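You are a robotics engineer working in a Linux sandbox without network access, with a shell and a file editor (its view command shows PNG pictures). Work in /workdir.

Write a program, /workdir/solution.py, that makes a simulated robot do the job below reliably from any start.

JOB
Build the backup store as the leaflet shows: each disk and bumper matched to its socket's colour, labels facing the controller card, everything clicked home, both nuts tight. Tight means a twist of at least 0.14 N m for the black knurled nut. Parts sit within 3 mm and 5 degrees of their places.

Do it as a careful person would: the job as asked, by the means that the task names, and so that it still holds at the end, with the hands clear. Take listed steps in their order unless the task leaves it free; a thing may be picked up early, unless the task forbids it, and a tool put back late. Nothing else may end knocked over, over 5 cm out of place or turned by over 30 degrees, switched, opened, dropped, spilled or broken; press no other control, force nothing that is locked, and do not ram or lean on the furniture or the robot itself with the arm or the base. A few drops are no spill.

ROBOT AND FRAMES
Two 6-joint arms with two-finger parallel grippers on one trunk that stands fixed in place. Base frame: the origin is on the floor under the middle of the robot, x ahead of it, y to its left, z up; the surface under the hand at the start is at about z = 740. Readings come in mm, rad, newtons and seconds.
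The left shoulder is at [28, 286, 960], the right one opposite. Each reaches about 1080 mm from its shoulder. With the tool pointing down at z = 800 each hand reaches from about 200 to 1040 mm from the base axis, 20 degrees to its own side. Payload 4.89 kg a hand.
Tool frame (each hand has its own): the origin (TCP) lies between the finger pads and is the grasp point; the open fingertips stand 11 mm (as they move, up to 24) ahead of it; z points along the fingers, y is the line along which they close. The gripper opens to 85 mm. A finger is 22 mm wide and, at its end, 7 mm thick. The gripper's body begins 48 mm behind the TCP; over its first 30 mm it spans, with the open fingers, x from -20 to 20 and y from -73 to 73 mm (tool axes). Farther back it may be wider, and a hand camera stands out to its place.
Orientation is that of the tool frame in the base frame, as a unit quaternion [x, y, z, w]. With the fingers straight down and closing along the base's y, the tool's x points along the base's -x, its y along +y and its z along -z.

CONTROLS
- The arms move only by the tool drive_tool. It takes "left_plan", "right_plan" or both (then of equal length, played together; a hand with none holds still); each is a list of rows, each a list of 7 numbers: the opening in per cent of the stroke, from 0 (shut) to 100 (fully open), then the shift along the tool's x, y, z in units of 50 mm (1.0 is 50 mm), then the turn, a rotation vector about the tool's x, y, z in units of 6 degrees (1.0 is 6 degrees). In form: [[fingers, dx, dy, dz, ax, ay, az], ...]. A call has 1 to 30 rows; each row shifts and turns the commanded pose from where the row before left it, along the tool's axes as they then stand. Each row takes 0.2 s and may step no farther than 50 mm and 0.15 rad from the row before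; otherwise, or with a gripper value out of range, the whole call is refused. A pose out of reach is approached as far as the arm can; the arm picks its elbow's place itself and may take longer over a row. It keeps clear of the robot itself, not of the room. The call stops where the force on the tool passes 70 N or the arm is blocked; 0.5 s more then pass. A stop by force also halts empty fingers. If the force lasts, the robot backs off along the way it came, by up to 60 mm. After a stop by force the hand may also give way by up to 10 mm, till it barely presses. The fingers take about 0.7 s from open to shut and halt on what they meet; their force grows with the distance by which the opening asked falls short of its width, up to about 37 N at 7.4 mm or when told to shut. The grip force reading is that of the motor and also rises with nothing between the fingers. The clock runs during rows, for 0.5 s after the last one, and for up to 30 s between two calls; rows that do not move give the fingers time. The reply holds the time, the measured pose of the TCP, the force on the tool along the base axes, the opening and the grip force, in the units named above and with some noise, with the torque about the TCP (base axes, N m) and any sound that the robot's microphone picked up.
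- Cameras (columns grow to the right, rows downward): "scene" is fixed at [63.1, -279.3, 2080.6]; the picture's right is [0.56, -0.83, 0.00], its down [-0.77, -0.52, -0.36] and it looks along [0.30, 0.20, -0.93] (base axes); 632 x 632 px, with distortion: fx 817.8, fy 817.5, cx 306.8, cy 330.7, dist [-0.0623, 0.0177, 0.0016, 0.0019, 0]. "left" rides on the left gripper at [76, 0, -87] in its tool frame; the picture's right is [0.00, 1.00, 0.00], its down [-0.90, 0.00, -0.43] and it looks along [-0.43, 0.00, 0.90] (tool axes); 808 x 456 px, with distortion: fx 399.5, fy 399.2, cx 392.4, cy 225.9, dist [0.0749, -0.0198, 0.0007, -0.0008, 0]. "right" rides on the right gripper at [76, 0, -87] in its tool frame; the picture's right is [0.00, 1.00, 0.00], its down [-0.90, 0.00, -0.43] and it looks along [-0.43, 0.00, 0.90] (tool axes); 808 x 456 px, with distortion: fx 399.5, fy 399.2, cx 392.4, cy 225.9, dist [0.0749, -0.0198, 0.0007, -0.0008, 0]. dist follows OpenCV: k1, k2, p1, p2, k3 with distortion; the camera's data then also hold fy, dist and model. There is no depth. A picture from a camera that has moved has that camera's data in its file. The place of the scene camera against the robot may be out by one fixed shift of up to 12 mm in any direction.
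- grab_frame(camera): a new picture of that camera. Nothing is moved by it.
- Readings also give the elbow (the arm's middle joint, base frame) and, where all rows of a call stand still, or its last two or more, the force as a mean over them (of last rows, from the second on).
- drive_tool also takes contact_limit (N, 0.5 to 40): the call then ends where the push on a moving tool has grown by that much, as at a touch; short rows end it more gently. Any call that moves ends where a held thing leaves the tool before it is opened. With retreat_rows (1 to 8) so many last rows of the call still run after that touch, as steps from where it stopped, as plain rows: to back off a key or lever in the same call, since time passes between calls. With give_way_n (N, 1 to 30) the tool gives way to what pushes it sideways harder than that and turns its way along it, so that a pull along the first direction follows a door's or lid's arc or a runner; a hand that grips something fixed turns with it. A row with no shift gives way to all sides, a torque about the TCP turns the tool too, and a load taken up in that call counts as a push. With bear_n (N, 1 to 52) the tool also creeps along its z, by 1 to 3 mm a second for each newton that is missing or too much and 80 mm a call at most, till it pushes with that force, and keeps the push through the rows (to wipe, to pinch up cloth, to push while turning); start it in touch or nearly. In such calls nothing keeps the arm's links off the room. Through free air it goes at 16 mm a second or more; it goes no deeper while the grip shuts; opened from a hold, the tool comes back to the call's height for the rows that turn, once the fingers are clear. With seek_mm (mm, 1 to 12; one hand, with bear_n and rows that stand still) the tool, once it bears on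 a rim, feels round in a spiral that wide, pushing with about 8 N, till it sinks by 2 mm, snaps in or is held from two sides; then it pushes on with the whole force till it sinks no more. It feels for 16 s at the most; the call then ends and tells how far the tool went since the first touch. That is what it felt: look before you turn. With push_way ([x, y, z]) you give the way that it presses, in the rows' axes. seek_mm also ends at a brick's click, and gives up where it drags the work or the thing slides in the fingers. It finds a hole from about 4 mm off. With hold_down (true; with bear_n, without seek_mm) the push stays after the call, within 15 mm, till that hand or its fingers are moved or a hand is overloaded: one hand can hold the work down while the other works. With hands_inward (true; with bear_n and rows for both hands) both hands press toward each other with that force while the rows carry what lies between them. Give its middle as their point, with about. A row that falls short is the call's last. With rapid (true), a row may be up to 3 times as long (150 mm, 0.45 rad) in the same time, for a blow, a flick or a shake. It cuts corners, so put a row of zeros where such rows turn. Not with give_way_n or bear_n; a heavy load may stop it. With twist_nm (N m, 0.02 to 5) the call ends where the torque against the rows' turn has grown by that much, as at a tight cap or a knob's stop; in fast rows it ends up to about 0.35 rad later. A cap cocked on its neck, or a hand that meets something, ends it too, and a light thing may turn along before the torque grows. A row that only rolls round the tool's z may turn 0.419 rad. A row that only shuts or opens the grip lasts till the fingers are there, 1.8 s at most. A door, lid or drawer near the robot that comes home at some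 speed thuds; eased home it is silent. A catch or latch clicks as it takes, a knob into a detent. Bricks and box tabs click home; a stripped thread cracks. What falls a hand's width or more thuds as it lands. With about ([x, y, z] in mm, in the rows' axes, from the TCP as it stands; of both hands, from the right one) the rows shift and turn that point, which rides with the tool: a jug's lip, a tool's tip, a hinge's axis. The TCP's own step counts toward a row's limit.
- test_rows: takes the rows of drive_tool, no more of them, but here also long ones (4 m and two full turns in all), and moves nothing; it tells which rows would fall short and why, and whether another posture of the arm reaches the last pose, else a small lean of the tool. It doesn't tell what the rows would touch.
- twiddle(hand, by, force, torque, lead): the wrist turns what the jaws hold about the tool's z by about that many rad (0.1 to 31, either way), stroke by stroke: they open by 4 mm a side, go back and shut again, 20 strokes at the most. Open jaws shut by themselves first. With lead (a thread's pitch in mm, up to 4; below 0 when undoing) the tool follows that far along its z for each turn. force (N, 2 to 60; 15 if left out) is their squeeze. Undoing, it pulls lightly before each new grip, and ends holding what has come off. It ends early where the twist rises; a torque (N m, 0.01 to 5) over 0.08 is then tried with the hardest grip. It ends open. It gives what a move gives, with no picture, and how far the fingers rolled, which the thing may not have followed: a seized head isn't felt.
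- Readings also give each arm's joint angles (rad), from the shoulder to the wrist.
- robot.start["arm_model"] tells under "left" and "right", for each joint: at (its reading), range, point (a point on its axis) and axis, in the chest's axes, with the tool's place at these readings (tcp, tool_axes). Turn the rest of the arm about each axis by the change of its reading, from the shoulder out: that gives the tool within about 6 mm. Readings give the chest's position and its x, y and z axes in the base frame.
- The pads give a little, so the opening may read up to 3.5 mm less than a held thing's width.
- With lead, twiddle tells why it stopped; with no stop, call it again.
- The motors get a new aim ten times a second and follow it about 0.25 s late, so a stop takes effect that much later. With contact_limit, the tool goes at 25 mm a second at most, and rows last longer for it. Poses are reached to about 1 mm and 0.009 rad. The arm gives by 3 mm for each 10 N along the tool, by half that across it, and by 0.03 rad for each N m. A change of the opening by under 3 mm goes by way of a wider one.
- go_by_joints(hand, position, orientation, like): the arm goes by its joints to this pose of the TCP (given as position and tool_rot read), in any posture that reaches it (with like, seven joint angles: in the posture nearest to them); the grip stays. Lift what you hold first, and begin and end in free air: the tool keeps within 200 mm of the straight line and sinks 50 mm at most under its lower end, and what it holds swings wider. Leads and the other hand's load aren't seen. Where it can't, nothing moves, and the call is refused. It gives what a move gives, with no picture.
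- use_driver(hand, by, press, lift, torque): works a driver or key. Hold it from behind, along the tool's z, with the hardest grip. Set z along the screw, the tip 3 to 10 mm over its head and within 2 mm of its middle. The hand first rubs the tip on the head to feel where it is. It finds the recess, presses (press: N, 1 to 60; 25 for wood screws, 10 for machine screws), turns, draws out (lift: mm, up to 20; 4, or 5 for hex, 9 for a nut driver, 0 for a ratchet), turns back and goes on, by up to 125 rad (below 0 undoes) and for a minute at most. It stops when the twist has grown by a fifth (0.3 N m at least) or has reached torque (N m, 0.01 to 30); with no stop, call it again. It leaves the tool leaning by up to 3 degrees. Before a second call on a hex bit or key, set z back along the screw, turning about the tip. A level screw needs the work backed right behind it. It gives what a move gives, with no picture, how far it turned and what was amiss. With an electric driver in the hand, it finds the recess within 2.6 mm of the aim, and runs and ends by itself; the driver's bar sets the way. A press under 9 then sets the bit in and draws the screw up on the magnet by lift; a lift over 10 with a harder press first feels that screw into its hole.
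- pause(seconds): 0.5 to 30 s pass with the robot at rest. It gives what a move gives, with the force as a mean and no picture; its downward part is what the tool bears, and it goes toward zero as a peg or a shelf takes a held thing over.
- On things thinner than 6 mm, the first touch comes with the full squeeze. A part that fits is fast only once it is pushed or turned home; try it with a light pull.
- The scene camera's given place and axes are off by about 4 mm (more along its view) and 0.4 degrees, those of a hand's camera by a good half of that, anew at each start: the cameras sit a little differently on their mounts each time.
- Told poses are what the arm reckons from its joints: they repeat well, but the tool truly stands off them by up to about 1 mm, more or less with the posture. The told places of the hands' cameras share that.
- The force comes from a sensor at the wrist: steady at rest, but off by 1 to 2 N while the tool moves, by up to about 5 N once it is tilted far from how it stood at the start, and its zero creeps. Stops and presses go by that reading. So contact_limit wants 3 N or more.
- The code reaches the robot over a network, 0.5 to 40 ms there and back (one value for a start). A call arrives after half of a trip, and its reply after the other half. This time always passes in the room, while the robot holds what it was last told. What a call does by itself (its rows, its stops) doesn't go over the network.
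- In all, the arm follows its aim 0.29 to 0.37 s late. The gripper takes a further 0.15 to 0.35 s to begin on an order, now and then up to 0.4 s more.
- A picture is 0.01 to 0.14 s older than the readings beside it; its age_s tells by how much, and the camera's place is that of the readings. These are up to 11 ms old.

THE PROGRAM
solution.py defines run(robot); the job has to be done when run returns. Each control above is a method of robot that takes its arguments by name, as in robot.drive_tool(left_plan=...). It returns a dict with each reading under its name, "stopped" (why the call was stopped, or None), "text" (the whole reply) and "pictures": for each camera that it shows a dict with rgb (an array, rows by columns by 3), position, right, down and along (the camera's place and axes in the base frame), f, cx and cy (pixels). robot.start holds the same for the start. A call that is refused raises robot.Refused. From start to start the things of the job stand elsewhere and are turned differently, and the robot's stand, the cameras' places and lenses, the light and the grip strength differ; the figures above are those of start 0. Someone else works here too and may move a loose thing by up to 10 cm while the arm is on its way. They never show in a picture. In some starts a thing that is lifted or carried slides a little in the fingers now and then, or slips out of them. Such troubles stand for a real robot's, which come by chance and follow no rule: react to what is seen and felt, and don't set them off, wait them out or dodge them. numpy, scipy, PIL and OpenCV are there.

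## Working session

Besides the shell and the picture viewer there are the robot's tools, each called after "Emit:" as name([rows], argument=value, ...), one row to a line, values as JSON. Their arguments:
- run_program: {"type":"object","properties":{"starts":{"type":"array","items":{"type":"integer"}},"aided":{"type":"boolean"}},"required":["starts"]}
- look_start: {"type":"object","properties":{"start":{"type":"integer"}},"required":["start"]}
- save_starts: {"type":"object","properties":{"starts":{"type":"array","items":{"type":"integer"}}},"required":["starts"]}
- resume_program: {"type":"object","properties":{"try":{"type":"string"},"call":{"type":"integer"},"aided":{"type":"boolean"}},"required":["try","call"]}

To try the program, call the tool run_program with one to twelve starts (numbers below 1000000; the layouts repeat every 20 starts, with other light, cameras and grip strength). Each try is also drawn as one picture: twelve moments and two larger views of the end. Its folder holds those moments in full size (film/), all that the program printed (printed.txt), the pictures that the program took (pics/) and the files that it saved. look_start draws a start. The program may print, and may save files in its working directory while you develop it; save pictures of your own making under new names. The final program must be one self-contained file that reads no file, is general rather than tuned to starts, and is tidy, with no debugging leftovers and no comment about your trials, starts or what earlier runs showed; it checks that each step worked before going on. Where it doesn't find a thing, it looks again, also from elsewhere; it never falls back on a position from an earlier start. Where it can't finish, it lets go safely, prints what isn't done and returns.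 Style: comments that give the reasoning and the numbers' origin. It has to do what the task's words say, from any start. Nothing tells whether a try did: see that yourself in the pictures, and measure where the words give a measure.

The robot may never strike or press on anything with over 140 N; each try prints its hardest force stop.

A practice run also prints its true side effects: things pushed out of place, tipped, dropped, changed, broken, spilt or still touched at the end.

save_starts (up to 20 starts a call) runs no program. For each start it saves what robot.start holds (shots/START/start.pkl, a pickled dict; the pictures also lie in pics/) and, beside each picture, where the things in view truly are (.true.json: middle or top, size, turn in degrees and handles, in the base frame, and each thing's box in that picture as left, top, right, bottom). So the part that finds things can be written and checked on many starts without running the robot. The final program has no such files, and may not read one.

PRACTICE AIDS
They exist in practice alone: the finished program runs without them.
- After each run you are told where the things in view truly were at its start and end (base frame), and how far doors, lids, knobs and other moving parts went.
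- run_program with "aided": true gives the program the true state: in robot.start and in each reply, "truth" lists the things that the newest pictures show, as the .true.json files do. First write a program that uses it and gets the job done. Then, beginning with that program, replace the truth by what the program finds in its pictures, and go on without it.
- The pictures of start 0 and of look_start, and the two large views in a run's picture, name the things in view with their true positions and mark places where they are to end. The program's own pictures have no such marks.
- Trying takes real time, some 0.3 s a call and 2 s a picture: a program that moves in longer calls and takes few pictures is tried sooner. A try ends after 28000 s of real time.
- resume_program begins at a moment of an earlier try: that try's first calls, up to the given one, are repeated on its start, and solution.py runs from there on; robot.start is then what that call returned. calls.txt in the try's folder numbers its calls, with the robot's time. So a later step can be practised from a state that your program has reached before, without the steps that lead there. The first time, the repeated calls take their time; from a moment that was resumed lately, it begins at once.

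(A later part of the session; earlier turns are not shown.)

View /workdir/v/sc8.png

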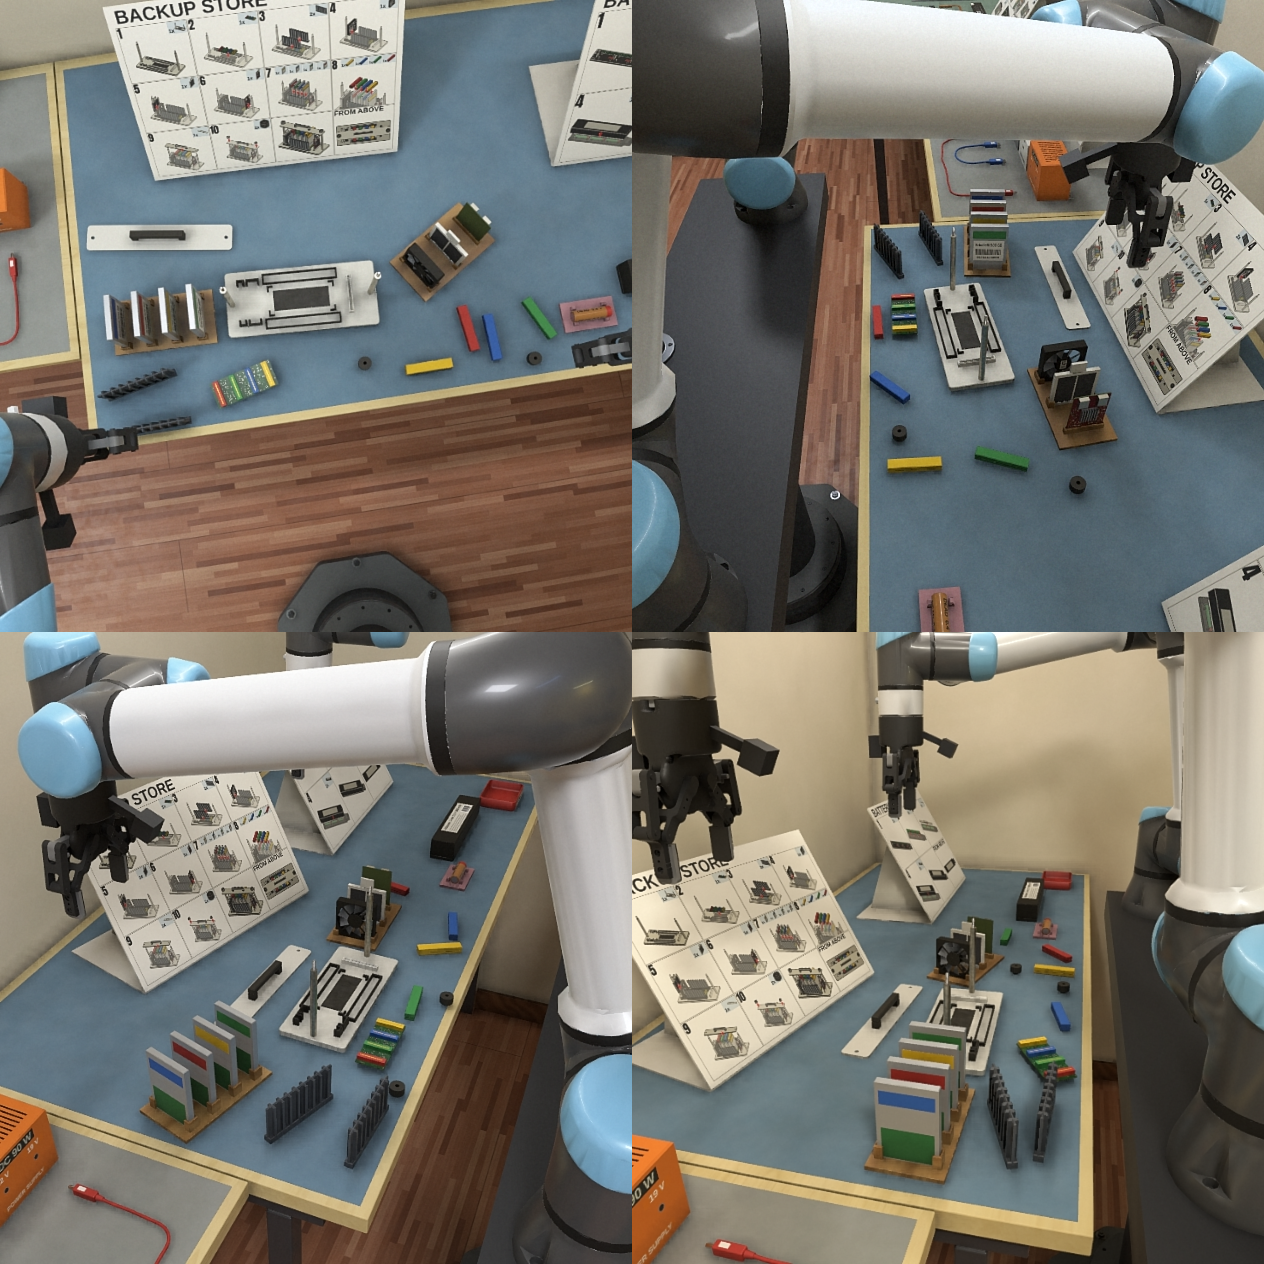

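View /workdir/v/sc12.png

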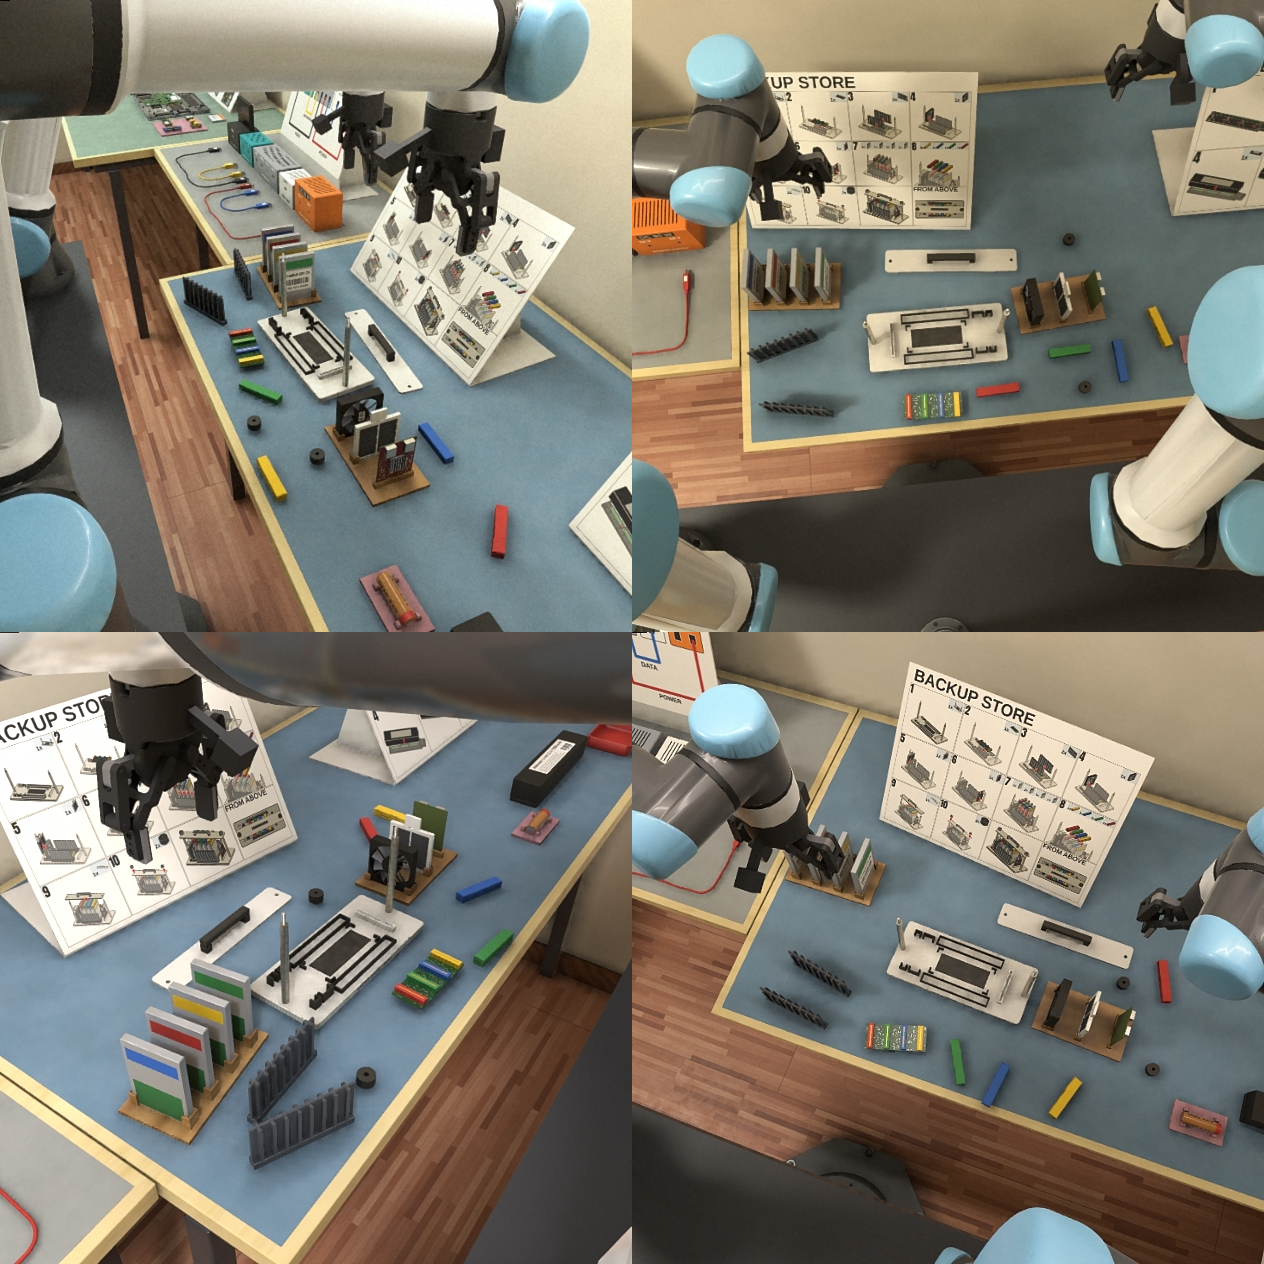

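View /workdir/v/sc16.png

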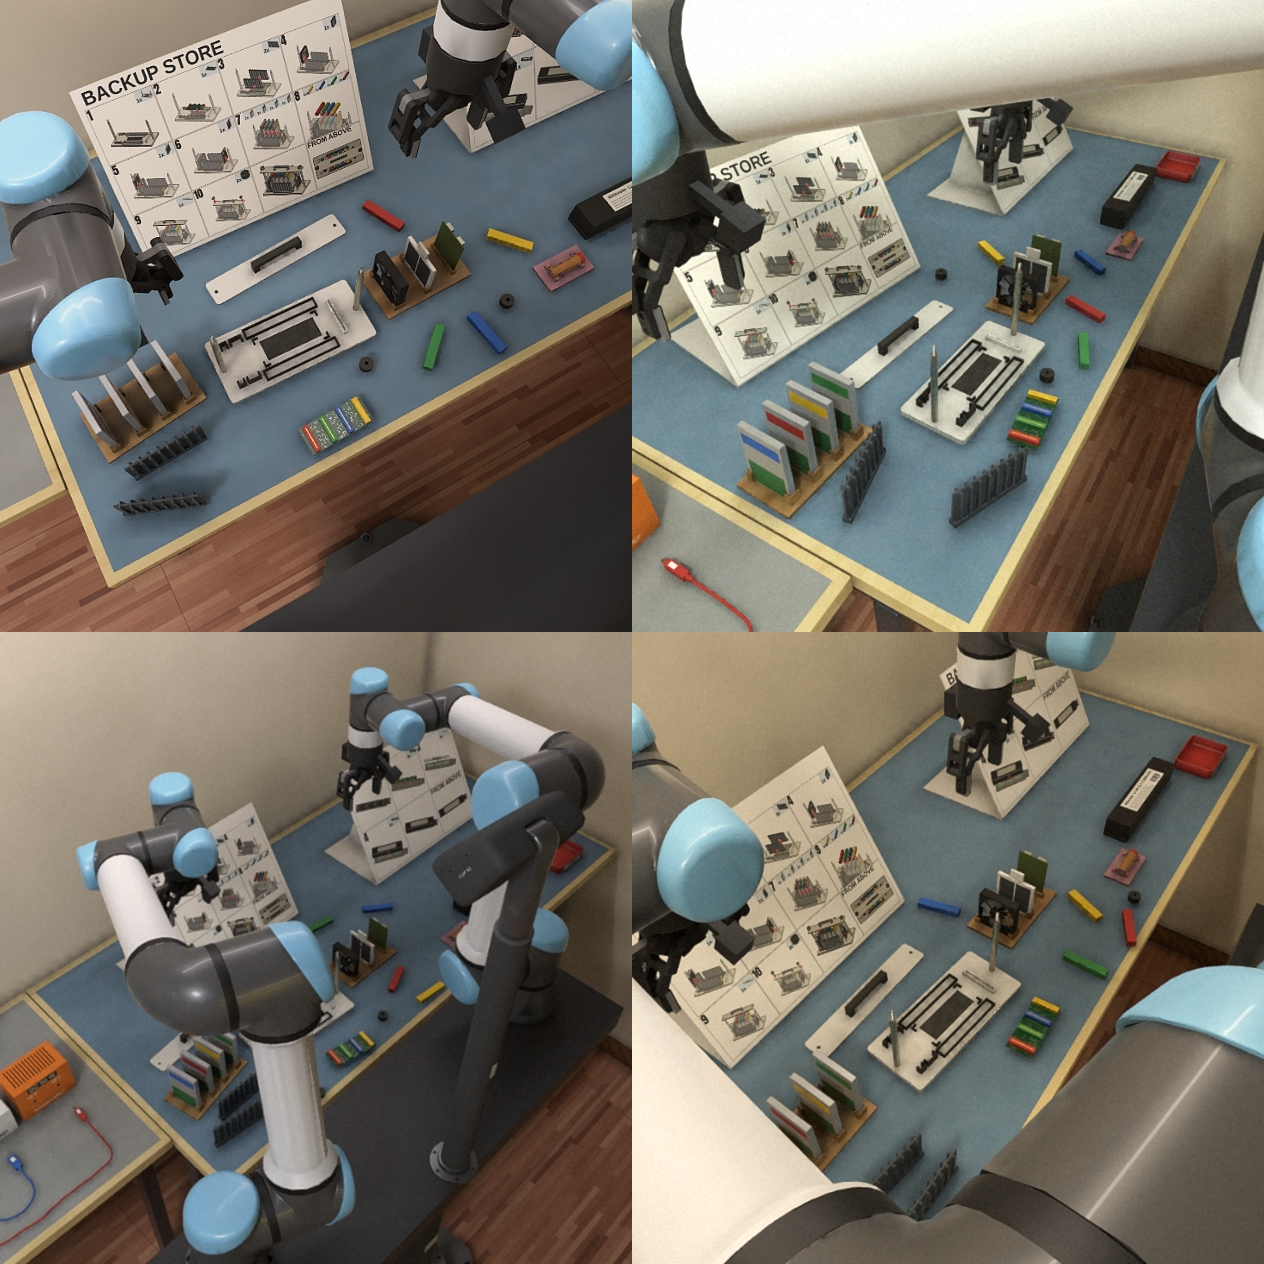

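```bash
mkdir -p /workdir/dev && cd /workdir/dev && cat > xlib.py <<'EOF'
import numpy as np, cv2, pickle, json
from scipy.spatial.transform import Rotation as Rot

def Rz(d): return Rot.from_euler('z', d, degrees=True).as_matrix()
def Ry(d): return Rot.from_euler('y', d, degrees=True).as_matrix()
def Rx(d): return Rot.from_euler('x', d, degrees=True).as_matrix()
DOWN = np.diag([-1., 1., -1.])
def down(yaw=0, pitch=0, roll=0):
    # pitch>0: fingers lean forward (away from the camera side); pitch=-25.5 camera looks straight down
    return Rz(yaw) @ Ry(-pitch) @ Rx(roll) @ DOWN

class X:
    def __init__(s, robot):
        s.r = robot; s.last = robot.start; s.n = 0
        s.grip = {h: min(100., robot.start[h+'_grip_width']/0.85) for h in ('left','right')}
        s.log = []
    def pose(s, h):
        return np.array(s.last[h+'_position'], float), Rot.from_quat(s.last[h+'_tool_rot']).as_matrix()
    def take(s, rep):
        s.last = {**s.last, **rep}; s.rep = rep
        return rep
    def rows(s, h, p, R, step=40., rstep=0.14, grip=None, p0=None, R0=None):
        if p0 is None: p0, R0 = s.pose(h)
        p = np.array(p, float)
        rv = Rot.from_matrix(R0.T @ R).as_rotvec()
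        n = int(max(1, np.ceil(np.linalg.norm(p-p0)/step), np.ceil(np.linalg.norm(rv)/rstep)))
        g = s.grip[h] if grip is None else grip
        out = []; Rc = R0
        for i in range(n):
            d = Rc.T @ (p-p0)/n
            out.append([g, *(d/50), *(np.degrees(rv/n)/6)])
            Rc = Rc @ Rot.from_rotvec(rv/n).as_matrix()
        return [[float(v) for v in r] for r in out]
    def drive(s, h, rows, **k):
        for i in range(0, len(rows), 30):
            rep = s.take(s.r.drive_tool(**{h+'_plan': rows[i:i+30]}, **k))
            if rep['stopped']: print('STOP', rep['stopped']); break
        s.grip[h] = rows[-1][0]
        return rep
    def go(s, h, p, R=None, step=40., grip=None, **k):
        if R is None: R = s.pose(h)[1]
        return s.drive(h, s.rows(h, p, R, step=step, grip=grip), **k)
    def setgrip(s, h, g):
        return s.drive(h, [[g,0,0,0,0,0,0]])
    def snap(s, cam, name=None):
        rep = s.r.grab_frame(camera=cam)
        pic = rep['pictures'][cam]
        s.n += 1
        name = name or 'p%03d' % s.n
        pickle.dump({'pic': pic, 'truth': rep.get('truth'), 'state': {k: v for k, v in s.last.items() if k not in ('pictures','truth','arm_model')}}, open(name+'.pkl','wb'))
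        return pic
    def look(s, h, target, dist, yaw=0, pitch=-25.5, name=None):
        R = down(yaw, pitch)
        along = R @ np.array([-0.431, 0, 0.9024])
        cam = np.array(target, float) - dist*along
        p = cam - R @ np.array([76., 0, -87])
        s.go(h, p, R)
        return s.snap(h, name)
    def st(s, h, tag=''):
        l = s.last
        print(tag, 't=%.1f' % l['time'], l[h+'_position'], l[h+'_tool_rot'], 'F', l[h+'_force'], 'M', l[h+'_moment'], 'w', l[h+'_grip_width'], l[h+'_finger_force'], 'stop', s.rep.get('stopped'), [x for x in s.rep['text'].split('\n') if 'sound' in x or 'heard' in x])
EOF
cat > e1.py <<'EOF'
def run(robot):
    x = X(robot)
    print(json.dumps(robot.start.get('truth'))[:6000])
    rep = x.go('left', [450, 330, 1100], down())
    print(rep.keys()); print(rep['text']); print(rep.get('pictures', {}).keys())
    x.go('right', [450, -400, 1100], down())
    x.snap('scene', 'scene')
    x.go('left', [450, 0, 1100], down())
    x.snap('left', 'l0')
    x.st('left')
    rep = x.go('left', [560, 0, 1100], down(0, 20))
    x.snap('left', 'l1')
    x.st('left')
    print(robot.test_rows(left_plan=[[100, 0,0,0,0,0,15]]))
    print(robot.pause(seconds=1)['text'])
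    print(robot.grab_frame(camera='left').keys())
EOF
cat xlib.py e1.py > ../solution.py
```

```text
(no output)
```

Emit:
run_program(starts=[0], aided=true)

```text
start 0: the program ran to its end; ended at 9 s after 10 calls; force stops 0; side effects: none; picture: runs/002_start0/film.png
truly, at the start (base frame, mm): drive store base middle [484.0, -30.0, 814.0], turned -89.0 degrees; case fan middle [513.0, -241.0, 781.0], turned -90.0 degrees; white dust filter middle [513.0, -295.0, 790.0], turned -90.0 degrees; top bar middle [613.0, 171.0, 753.0], turned 86.0 degrees; drive backplane middle [354.0, -13.0, 754.0], turned -87.0 degrees; grooved wall middle [346.0, 228.0, 771.0], turned -103.0 degrees; grooved wall middle [414.0, 197.0, 771.0], turned -71.0 degrees; red controller card middle [513.0, -353.0, 786.0], turned -90.0 degrees; red banded hard disk middle [513.0, 232.0, 796.0], turned -88.0 degrees; green banded hard disk middle [516.0, 148.0, 796.0], turned -88.0 degrees; blue banded hard disk middle [512.0, 273.0, 796.0], turned -88.0 degrees; yellow banded hard disk middle [514.0, 190.0, 796.0], turned -88.0 degrees; red bumper middle [383.0, -264.0, 747.0], turned -98.0 degrees; green bumper middle [646.0, -344.0, 747.0], turned -89.0 degrees; blue bumper middle [607.0, -272.0, 747.0], turned -161.0 degrees; yellow bumper middle [364.0, -388.0, 747.0], turned -127.0 degrees
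truly, at the end (base frame, mm): drive store base middle [484.0, -30.0, 814.0], turned -89.0 degrees; case fan middle [513.0, -241.0, 781.0], turned -90.0 degrees; white dust filter middle [513.0, -295.0, 790.0], turned -90.0 degrees; top bar middle [613.0, 171.0, 753.0], turned 86.0 degrees; drive backplane middle [354.0, -13.0, 754.0], turned -87.0 degrees; grooved wall middle [346.0, 228.0, 771.0], turned -103.0 degrees; grooved wall middle [414.0, 197.0, 771.0], turned -71.0 degrees; red controller card middle [513.0, -353.0, 786.0], turned -90.0 degrees; red banded hard disk middle [513.0, 232.0, 796.0], turned -88.0 degrees; green banded hard disk middle [516.0, 148.0, 796.0], turned -88.0 degrees; blue banded hard disk middle [512.0, 273.0, 796.0], turned -88.0 degrees; yellow banded hard disk middle [514.0, 190.0, 796.0], turned -88.0 degrees; red bumper middle [383.0, -264.0, 747.0], turned -98.0 degrees; green bumper middle [646.0, -344.0, 747.0], turned -89.0 degrees; blue bumper middle [607.0, -272.0, 747.0], turned -161.0 degrees; yellow bumper middle [364.0, -388.0, 747.0], turned -127.0 degrees
 0, 'foot_top_z': [750.0, 759.0]}, {'name': 'grooved wall', 'centre': [346.0, 228.0, 771.0], 'size': [118.0, 12.0, 62.0], 'yaw': -103.0, 'tilt': 0, 'foot_top_z': [740.0, 802.0]}, {'name': 'grooved wall', 'centre': [414.0, 197.0, 771.0], 'size': [118.0, 12.0, 62.0], 'yaw': -71.0, 'tilt': 0, 'foot_top_z': [740.0, 802.0]}, {'name': 'red controller card', 'centre': [513.0, -353.0, 786.0], 'size': [8.0, 56.0, 80.0], 'yaw': -90.0, 'tilt': 1, 'foot_top_z': [746.0, 826.0]}, {'name': 'red banded hard disk', 'centre': [513.0, 232.0, 796.0], 'size': [10.0, 70.0, 100.0], 'yaw': -88.0, 'tilt': 0, 'foot_top_z': [746.0, 846.0]}, {'name': 'green banded hard disk', 'centre': [516.0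, 148.0, 796.0], 'size': [10.0, 70.0, 100.0], 'yaw': -88.0, 'tilt': 0, 'foot_top_z': [746.0, 846.0]}, {'name': 'blue banded hard disk', 'centre': [512.0, 273.0, 796.0], 'size': [10.0, 70.0, 100.0], 'yaw': -88.0, 'tilt': 0, 'foot_top_z': [746.0, 846.0]}, {'name': 'yellow banded hard disk', 'centre': [514.0, 190.0, 796.0], 'size': [10.0, 70.0, 100.0], 'yaw': -88.0, 'tilt': 0, 'foot_top_z': [746.0, 846.0]}, {'name': 'red bumper', 'centre': [383.0, -264.0, 747.0], 'size': [15.0, 76.0, 14.0], 'yaw': -98.0, 'tilt': 0, 'foot_top_z': [740.0, 754.0]}, {'name': 'green bumper', 'centre': [646.0, -344.0, 747.0], 'size': [15.0, 76.0, 14.0], 'yaw': -89.0, 'tilt': 0, 'foot_top_z': [740.0, 754.0]}, {'name': 'blue bumper', 'centre': [607.0, -272.0, 747.0], 'size': [15.0, 76.0, 14.0], 'yaw': -161.0, 'tilt': 0, 'foot_top_z': [740.0, 754.0]}, {'name': 'yellow bumper', 'centre': [364.0, -388.0, 747.0], 'size': [15.0, 76.0, 14.0], 'yaw': -127.0, 'tilt': 0, 'foot_top_z': [740.0, 754.0]}], 'pictures': {}}
time: 9.4
left_position: [560.7, -0.3, 1100.3]
left_tool_rot: [0.0, 0.985, -0.002, 0.172]
left_force: [1.6, 0.3, -0.2]
left_mean force: [1.15, 0.44, -0.45]
left_moment: [-0.03, 0.18, -0.04]
left_grip_width: 85.3
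left_finger_force: 0.2
left_joint angles: [0.559, 0.23, 0.0, 1.534, 2.063, 1.749, 0.531]
left_elbow: [137.9, 362.9, 1373.9]
right_position: [450.1, -399.6, 1099.1]
right_tool_rot: [0.0, 1.0, 0.0, 0.0]
right_force: [0.6, 0.1, 0.0]
right_mean force: [0.51, -0.01, -0.07]
right_moment: [-0.03, 0.09, 0.03]
right_grip_width: 85.3
right_finger_force: 0.1
right_joint angles: [-0.298, -0.297, 0.0, 1.932, 1.635, 1.571, -0.298]
right_elbow: [-57.1, -377.0, 1366.0]
chest position: [-0.0, 0.2, 960.0]
chest axes: [[1.0, 0.0, 0.0], [0.0, 1.0, 0.0], [0.0, 0.0, 1.0]]
dict_keys(['stopped', 'text', 'taken', 'truth', 'pictures'])
```

```bash
cd /workdir; ls -R runs/002_start0 | head -50; cat runs/002_start0/calls.txt; cut -c1-600 runs/002_start0/printed.txt | head -60
```

```text
runs/002_start0:
calls.txt
film
film.png
l0.pkl
l1.pkl
pics
printed.txt
scene.pkl
solution.py

runs/002_start0/film:
00_0s.png
01_0s.png
02_4s.png
03_4s.png
04_4s.png
05_4s.png
06_9s.png
07_9s.png
08_9s.png
09_9s.png
10_9s.png
11_9s.png

runs/002_start0/pics:
000_left.json
000_left.png
000_right.json
000_right.png
000_scene.json
000_scene.png
003_scene.json
003_scene.png
005_left.json
005_left.png
007_left.json
007_left.png
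011_left.json
011_left.png
1 2.1 s drive_tool
2 4.0 s drive_tool
3 4.0 s grab_frame
4 6.5 s drive_tool
5 6.5 s grab_frame
6 7.9 s drive_tool
7 7.9 s grab_frame
8 7.9 s test_rows
9 9.4 s pause
10 9.4 s grab_frame
[{"name": "drive store base", "centre": [484.0, -30.0, 814.0], "size": [248.0, 108.0, 147.0], "yaw": -89.0, "tilt": 0, "foot_top_z": [740.0, 887.0]}, {"name": "case fan", "centre": [513.0, -241.0, 781.0], "size": [15.0, 70.0, 70.0], "yaw": -90.0, "tilt": 0, "foot_top_z": [746.0, 816.0]}, {"name": "white dust filter", "centre": [513.0, -295.0, 790.0], "size": [6.0, 70.0, 88.0], "yaw": -90.0, "tilt": 0, "foot_top_z": [746.0, 834.0]}, {"name": "top bar", "centre": [613.0, 171.0, 753.0], "size": [248.0, 44.0, 26.0], "yaw": 86.0, "tilt": 0, "foot_top_z": [740.0, 766.0]}, {"name": "drive backplane",
dict_keys(['stopped', 'text', 'time', 'left_position', 'left_tool_rot', 'left_force', 'left_moment', 'left_grip_width', 'left_finger_force', 'left_joint angles', 'left_elbow', 'right_position', 'right_tool_rot', 'right_force', 'right_moment', 'right_grip_width', 'right_finger_force', 'right_joint angles', 'right_elbow', "left joints allow a turn about the tool's z of", 'chest position', 'chest axes', 'truth', 'pictures'])
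time: 2.1
left_position: [450.2, 330.2, 1100.3]
left_tool_rot: [0.0, 1.0, -0.001, 0.001]
left_force: [-0.2, 0.1, 0.4]
left_moment: [0.0, -0.03, -0.02]
left_grip_width: 85.3
left_finger_force: 0.0
left_joint angles: [-0.115, -0.272, 0.0, 1.911, 1.641, 1.569, -0.115]
left_elbow: [-53.2, 400.0, 1369.1]
right_position: [583.8, -265.1, 991.2]
right_tool_rot: [0.0, 1.0, 0.0, 0.0]
right_force: [0.2, 0.1, 0.8]
right_moment: [-0.02, 0.03, 0.0]
right_grip_width: 85.3
right_finger_force: 0.1
right_joint angles: [0.04, 0.155, 0.0, 1.799, 1.955, 1.571, 0.04]
right_elbow: [126.0, -410.1, 1380.1]
left joints allow a turn about the tool's z of: [2.793, -3.142]
chest position: [-0.0, 0.2, 960.0]
chest axes: [[1.0, 0.0001, 0.0], [-0.0001, 1.0, 0.0], [0.0, 0.0, 1.0]]
dict_keys([])
 t=6.5 [449.9, 0.2, 1100.0] [0.0, 1.0, 0.002, 0.0] F [0.5, 0.3, -0.1] M [-0.07, 0.09, -0.01] w 85.3 0.1 stop None []
 t=7.9 [560.1, 0.7, 1100.1] [0.0, 0.985, -0.002, 0.17] F [1.3, 0.2, -0.3] M [-0.01, 0.12, -0.03] w 85.3 0.1 stop None []
{'stopped': None, 'text': 'every row is in reach', 'every row is in reach': '', 'truth': [{'name': 'drive store base', 'centre': [484.0, -30.0, 814.0], 'size': [248.0, 108.0, 147.0], 'yaw': -89.0, 'tilt': 0, 'foot_top_z': [740.0, 887.0]}, {'name': 'case fan', 'centre': [513.0, -241.0, 781.0], 'size': [15.0, 70.0, 70.0], 'yaw': -90.0, 'tilt': 0, 'foot_top_z': [746.0, 816.0]}, {'name': 'white dust filter', 'centre': [513.0, -295.0, 790.0], 'size': [6.0, 70.0, 88.0], 'yaw': -90.0, 'tilt': 0, 'foot_top_z': [746.0, 834.0]}, {'name': 'top bar', 'centre': [613.0, 171.0, 753.0], 'size': [248.0, 44.0, 
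time: 9.4
left_position: [560.7, -0.3, 1100.3]
left_tool_rot: [0.0, 0.985, -0.002, 0.172]
left_force: [1.6, 0.3, -0.2]
left_mean force: [1.15, 0.44, -0.45]
left_moment: [-0.03, 0.18, -0.04]
left_grip_width: 85.3
left_finger_force: 0.2
left_joint angles: [0.559, 0.23, 0.0, 1.534, 2.063, 1.749, 0.531]
left_elbow: [137.9, 362.9, 1373.9]
right_position: [450.1, -399.6, 1099.1]
right_tool_rot: [0.0, 1.0, 0.0, 0.0]
right_force: [0.6, 0.1, 0.0]
right_mean force: [0.51, -0.01, -0.07]
right_moment: [-0.03, 0.09, 0.03]
right_grip_width: 85.3
right_finger_force: 0.1
right_joint angles: [-0.298, -0.297, 0.0, 1.932, 1.635, 1.571, -0.298]
right_elbow: [-57.1, -377.0, 1366.0]
chest position: [-0.0, 0.2, 960.0]
chest axes: [[1.0, 0.0, 0.0], [0.0, 1.0, 0.0], [0.0, 0.0, 1.0]]
dict_keys(['stopped', 'text', 'taken', 'truth', 'pictures'])
```

View /workdir/runs/002_start0/film.png

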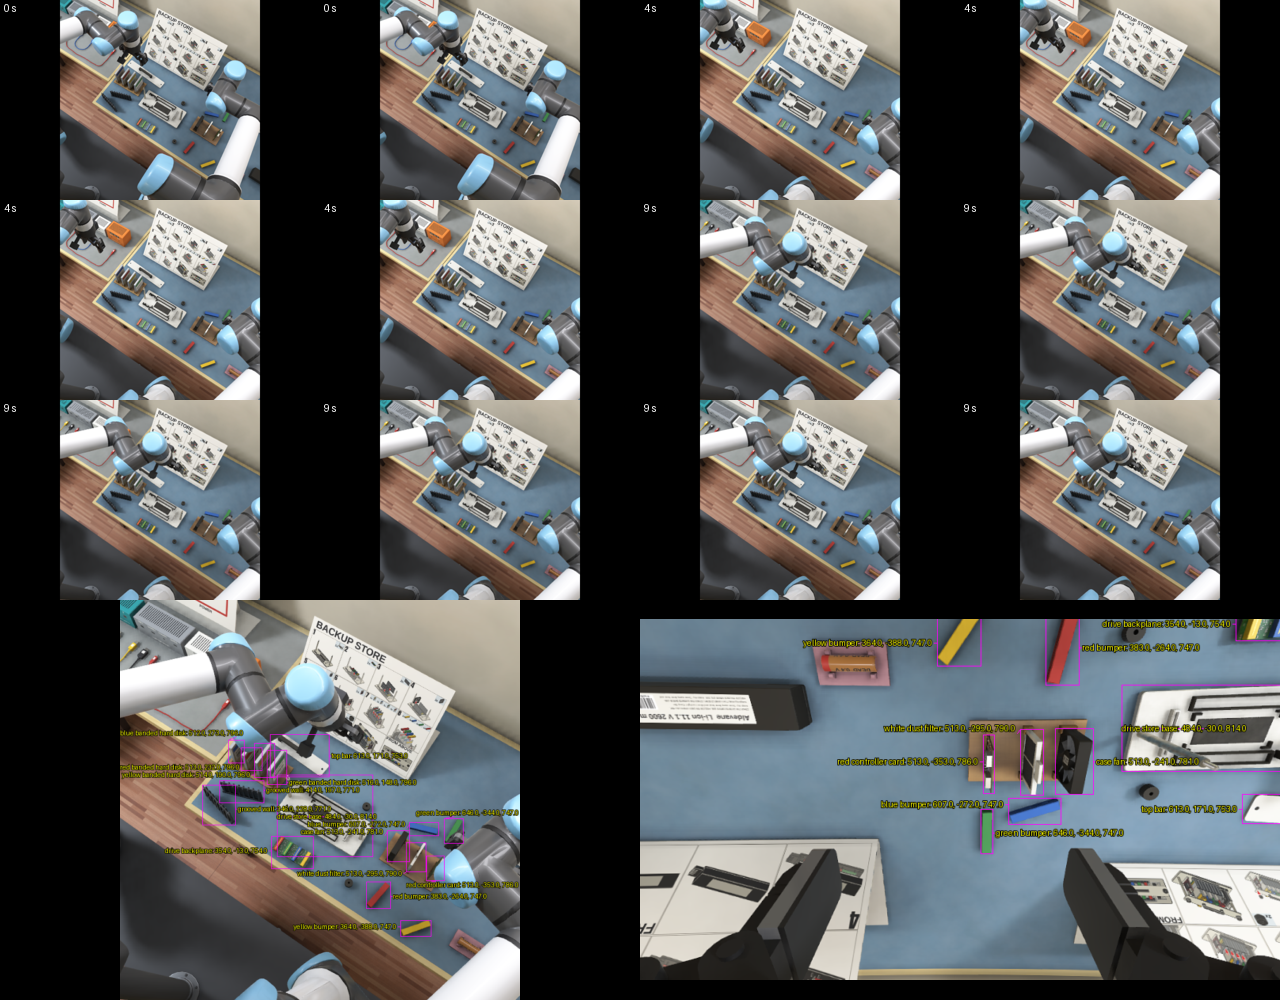

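```bash
cd /workdir; cat > dev/vw.py <<'EOF'
import sys,pickle,cv2,numpy as np
# vw.py out.png cols scale rot file1 file2 ...
out,cols,scale,rot=sys.argv[1],int(sys.argv[2]),float(sys.argv[3]),int(sys.argv[4])
ims=[]
for f in sys.argv[5:]:
    crop=None
    if ':' in f:
        f,c=f.split(':'); crop=[int(v) for v in c.split(',')]
    im=pickle.load(open(f,'rb'))['pic']['rgb'][:,:,::-1] if f.endswith('.pkl') else cv2.imread(f)
    if crop: im=im[crop[1]:crop[3],crop[0]:crop[2]]
    if rot: im=im[::-1,::-1]
    im=cv2.resize(im,None,fx=scale,fy=scale,interpolation=cv2.INTER_CUBIC if scale>1 else cv2.INTER_AREA)
    im=np.ascontiguousarray(im)
    cv2.putText(im,f.split('/')[-1][:-4],(3,14),0,0.5,(0,255,255),1)
    ims.append(im)
h=max(i.shape[0] for i in ims); w=max(i.shape[1] for i in ims)
rows=(len(ims)+cols-1)//cols
M=np.zeros((rows*h,cols*w,3),np.uint8)
for k,i in enumerate(ims): M[k//cols*h:k//cols*h+i.shape[0],k%cols*w:k%cols*w+i.shape[1]]=i
cv2.imwrite(out,M)
EOF
python3 dev/vw.py v/a.png 1 1.5 1 runs/002_start0/l0.pkl runs/002_start0/l1.pkl
```

```text
(no output)
```

View /workdir/v/a.png

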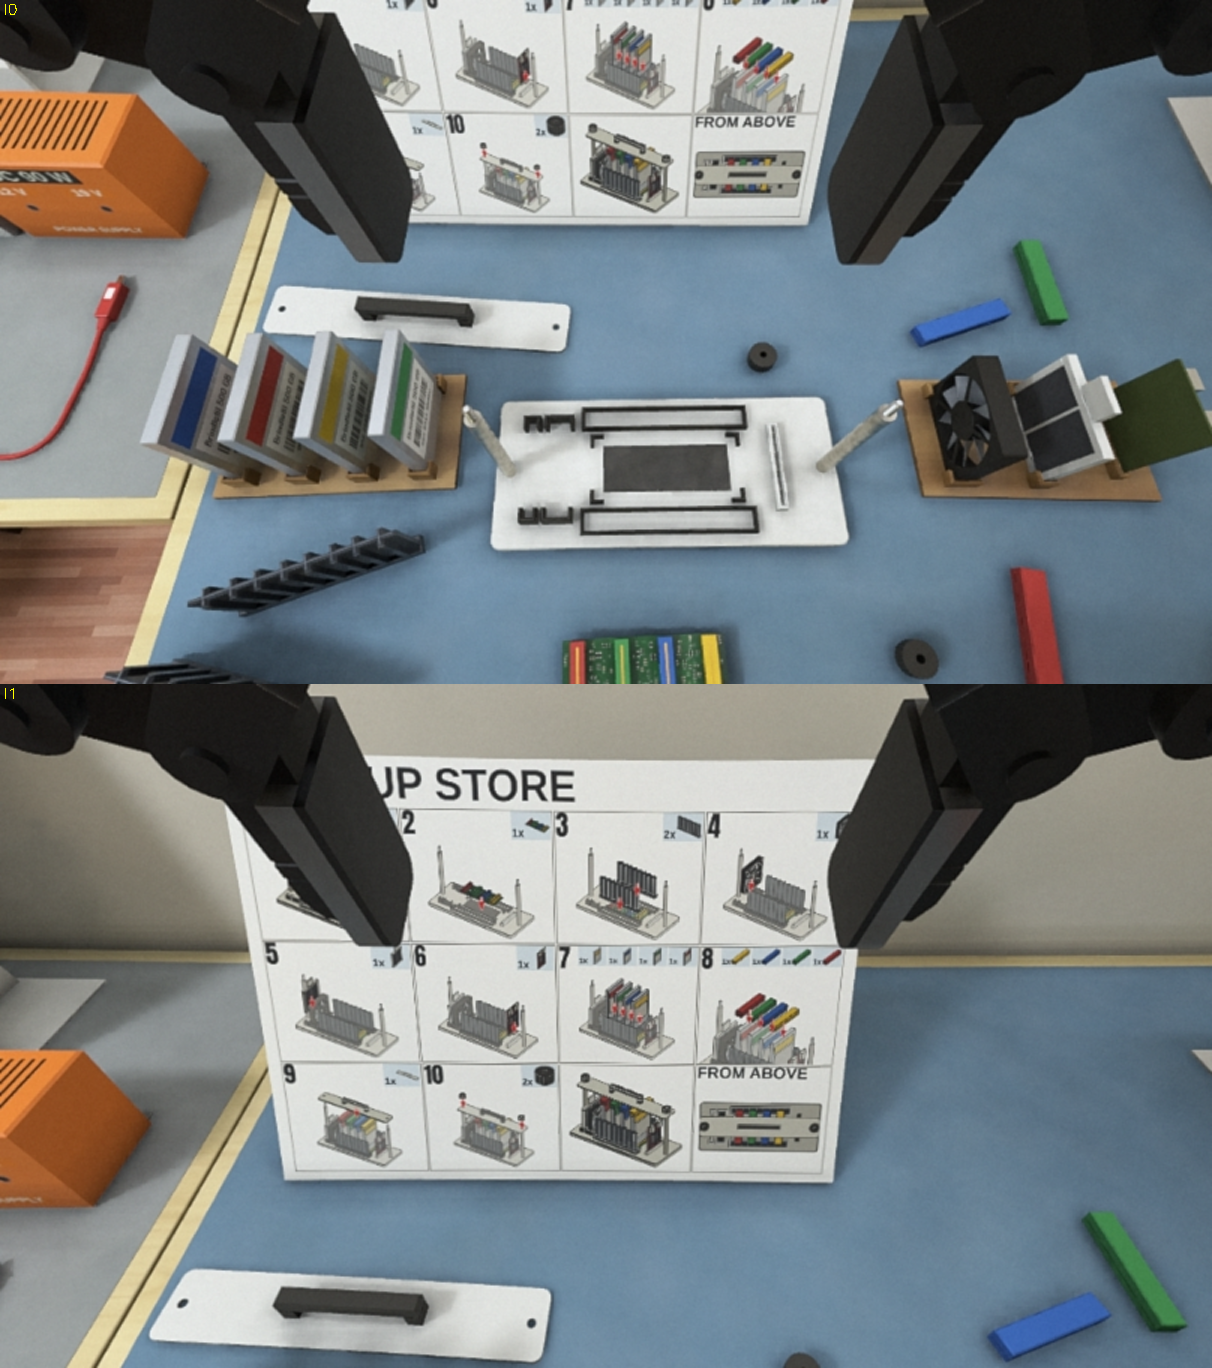

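```bash
cd /workdir; cat > dev/geo.py <<'EOF'
import numpy as np, cv2, pickle
def load(f): return pickle.load(open(f,'rb'))['pic']
def KD(p): return np.array([[p['f'],0,p['cx']],[0,p.get('fy',p['f']),p['cy']],[0,0,1.]]), np.array(p.get('dist',np.zeros(5)),float)
def ray(p,uv):
    K,D=KD(p); n=cv2.undistortPoints(np.array(uv,float).reshape(-1,1,2),K,D).reshape(-1,2)
    return n[:,:1]*p['right']+n[:,1:]*p['down']+p['along']
def hit(p,uv,z):
    d=ray(p,uv); return p['position']+d*((z-p['position'][2])/d[:,2])[:,None]
def proj(p,P):
    K,D=KD(p); Q=(np.array(P,float).reshape(-1,3)-p['position'])@np.array([p['right'],p['down'],p['along']]).T
    return cv2.projectPoints(Q,np.zeros(3),np.zeros(3),K,D)[0].reshape(-1,2)
def tri(obs):
    A=np.zeros((3,3));b=np.zeros(3)
    for p,uv in obs:
        d=ray(p,uv)[0]; d/=np.linalg.norm(d); M=np.eye(3)-np.outer(d,d); A+=M; b+=M@p['position']
    return np.linalg.solve(A,b)
EOF
python3 -c "
import sys; sys.path.insert(0,'dev')
from geo import *
a=load('runs/002_start0/l0.pkl'); b=load('runs/002_start0/l1.pkl'); s=load('runs/002_start0/scene.pkl')
f=lambda x,y:(807-x/1.5,455-y/1.5)
print(hit(b,[f(285,496),f(833,498)],740))
print(hit(s,[(264,168),(463,289)],740))
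print(tri([(s,(530,144)),(b,f(872,76))]))
"
```

```text
[[ 712.69044809  258.39601357  740.        ]
 [ 709.46966075 -164.56359559  740.        ]]
[[ 722.42970216  264.43512621  740.        ]
 [ 715.3195857  -177.35772545  740.        ]]
[ 862.87762633 -160.8454748  1000.64633906]
```

```bash
cd /workdir/dev; cat > e2.py <<'EOF'
def run(robot):
    x = X(robot)
    x.go('left', [450, 250, 1100], down())
    x.go('right', [450, -450, 1100], down())
    up = np.array([0.504, 0, 0.864])
    for r, (s, pitch) in enumerate([(225, 34), (135, 34), (50, 22)]):
        cols = [200, 98, -4, -106]
        for c, y in (list(enumerate(cols))[::-1] if r % 2 else enumerate(cols)):
            x.look('left', np.array([711, y, 740]) + (s+10)*up, 155, 0, pitch, 'leaf%d%d' % (r, c))
    p, R = x.pose('left')
    x.go('left', [600, -50, 1050], R)
    x.go('left', [500, 0, 1050], down())
    def lk(h, t, d, yaw, pitch, name):
        R = down(yaw, pitch)
        along = R @ np.array([-0.431, 0, 0.9024])
        p = np.array(t, float) - d*along - R @ np.array([76., 0, -87])
        q, Rq = x.pose(h)
        x.go(h, [q[0], q[1], max(q[2], 960)], Rq)
        x.go(h, [p[0], p[1], max(p[2], 960)], R)
        x.go(h, p, R)
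        x.snap(h, name)
    lk('left', [484, -30, 748], 290, 0, -25.5, 'base_top')
    lk('left', [484, -30, 748], 160, 0, -25.5, 'base_top2')
    lk('left', [484, 30, 748], 170, 0, 0, 'base_l')
    lk('left', [484, -30, 748], 170, 0, 0, 'base_m')
    lk('left', [354, -13, 755], 145, 0, -25.5, 'bp_top')
    lk('left', [354, -13, 755], 150, 0, 15, 'bp_obl')
    lk('left', [380, 212, 800], 160, 0, -25.5, 'wall_top')
    lk('left', [346, 228, 780], 180, 0, 15, 'wall_obl')
    lk('left', [414, 197, 780], 190, 180-5, 0, 'wall_obl2') if False else None
    lk('left', [513, 210, 846], 160, 0, -25.5, 'disk_top')
    lk('left', [513, 210, 820], 200, 0, 10, 'disk_obl')
    lk('left', [516, 148, 800], 220, 80, 10, 'disk_front')
    lk('left', [512, 273, 800], 190, -80, 15, 'disk_back')
    lk('left', [613, 171, 750], 260, 0, -25.5, 'bar_top')
    x.go('left', [450, 350, 1100], down())
    lk('right', [513, -295, 830], 160, 0, -25.5, 'rack_top')
    lk('right', [513, -295, 800], 190, 0, 10, 'rack_obl')
    lk('right', [513, -353, 790], 170, 80, 20, 'rack_front')
    lk('right', [513, -241, 790], 240, -80, 5, 'rack_back')
    lk('right', [383, -264, 750], 150, 0, -25.5, 'bump_top')
    lk('right', [383, -264, 750], 160, 0, 20, 'bump_obl')
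    lk('right', [383, -264, 750], 160, 80, 20, 'bump_obl2')
    lk('right', [362, -170, 750], 150, 0, 10, 'nut_obl')
    lk('right', [484, -140, 870], 160, 0, 20, 'post_obl')
    lk('right', [484, -100, 760], 170, 0, 0, 'base_r')
    x.go('right', [450, -350, 1100], down())
EOF
cat xlib.py e2.py > ../solution.py
```

```text
(no output)
```

Emit:
run_program(starts=[0])

```text
start 0: the program ran to its end; ended at 139 s after 122 calls; force stops 2, the hardest at 70 N; side effects: none; picture: runs/003_start0/film.png
truly, at the start (base frame, mm): drive store base middle [484.0, -30.0, 814.0], turned -89.0 degrees; case fan middle [513.0, -241.0, 781.0], turned -90.0 degrees; white dust filter middle [513.0, -295.0, 790.0], turned -90.0 degrees; top bar middle [613.0, 171.0, 753.0], turned 86.0 degrees; drive backplane middle [354.0, -13.0, 754.0], turned -87.0 degrees; grooved wall middle [346.0, 228.0, 771.0], turned -103.0 degrees; grooved wall middle [414.0, 197.0, 771.0], turned -71.0 degrees; red controller card middle [513.0, -353.0, 786.0], turned -90.0 degrees; red banded hard disk middle [513.0, 232.0, 796.0], turned -88.0 degrees; green banded hard disk middle [516.0, 148.0, 796.0], turned -88.0 degrees; blue banded hard disk middle [512.0, 273.0, 796.0], turned -88.0 degrees; yellow banded hard disk middle [514.0, 190.0, 796.0], turned -88.0 degrees; red bumper middle [383.0, -264.0, 747.0], turned -98.0 degrees; green bumper middle [646.0, -344.0, 747.0], turned -89.0 degrees; blue bumper middle [607.0, -272.0, 747.0], turned -161.0 degrees; yellow bumper middle [364.0, -388.0, 747.0], turned -127.0 degrees
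truly, at the end (base frame, mm): drive store base middle [484.0, -30.0, 814.0], turned -89.0 degrees; case fan middle [513.0, -241.0, 781.0], turned -90.0 degrees; white dust filter middle [513.0, -295.0, 790.0], turned -90.0 degrees; top bar middle [613.0, 171.0, 753.0], turned 86.0 degrees; drive backplane middle [354.0, -13.0, 754.0], turned -87.0 degrees; grooved wall middle [346.0, 228.0, 771.0], turned -103.0 degrees; grooved wall middle [414.0, 197.0, 771.0], turned -71.0 degrees; red controller card middle [513.0, -353.0, 786.0], turned -90.0 degrees; red banded hard disk middle [513.0, 232.0, 796.0], turned -88.0 degrees; green banded hard disk middle [516.0, 148.0, 796.0], turned -88.0 degrees; blue banded hard disk middle [512.0, 273.0, 796.0], turned -88.0 degrees; yellow banded hard disk middle [514.0, 190.0, 796.0], turned -88.0 degrees; red bumper middle [383.0, -264.0, 747.0], turned -98.0 degrees; green bumper middle [646.0, -344.0, 747.0], turned -89.0 degrees; blue bumper middle [607.0, -272.0, 747.0], turned -161.0 degrees; yellow bumper middle [364.0, -388.0, 747.0], turned -127.0 degrees
STOP stopped in row 4 (left hand): the force on the tool passed its limit at 70 N (the readings are from after the stop); the commanded pose is now the measured one
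STOP stopped in row 4 (right hand): the force on the tool passed its limit at 70 N (the readings are from after the stop); the commanded pose is now the measured one
```

```bash
cd /workdir; R=runs/003_start0; python3 - <<'EOF'
import pickle,glob,os
for f in sorted(glob.glob('/workdir/runs/003_start0/*.pkl'),key=lambda f:pickle.load(open(f,'rb'))['state']['time']):
    s=pickle.load(open(f,'rb'))['state']
    if s['stopped']: print(os.path.basename(f),s['left_position'],s['right_position'],s['left_force'],s['right_force'])
EOF
python3 dev/vw.py v/a.png 3 1.4 1 $(for i in 00 01 02 03 10 11; do echo $R/leaf$i.pkl:220,20,570,380; done);  python3 dev/vw.py v/b.png 3 1.4 1 $(for i in 12 13 20 21 22 23; do echo $R/leaf$i.pkl:220,20,570,380; done)
```

```text
base_l.pkl [487.5, 29.6, 891.8] [449.7, -449.8, 1099.6] [-2.6, -0.3, 5.1] [-0.3, 0.7, 0.1]
base_r.pkl [448.2, 349.5, 1098.7] [487.0, -101.2, 897.5] [0.2, 0.9, -0.4] [-0.7, 0.2, 4.5]
```

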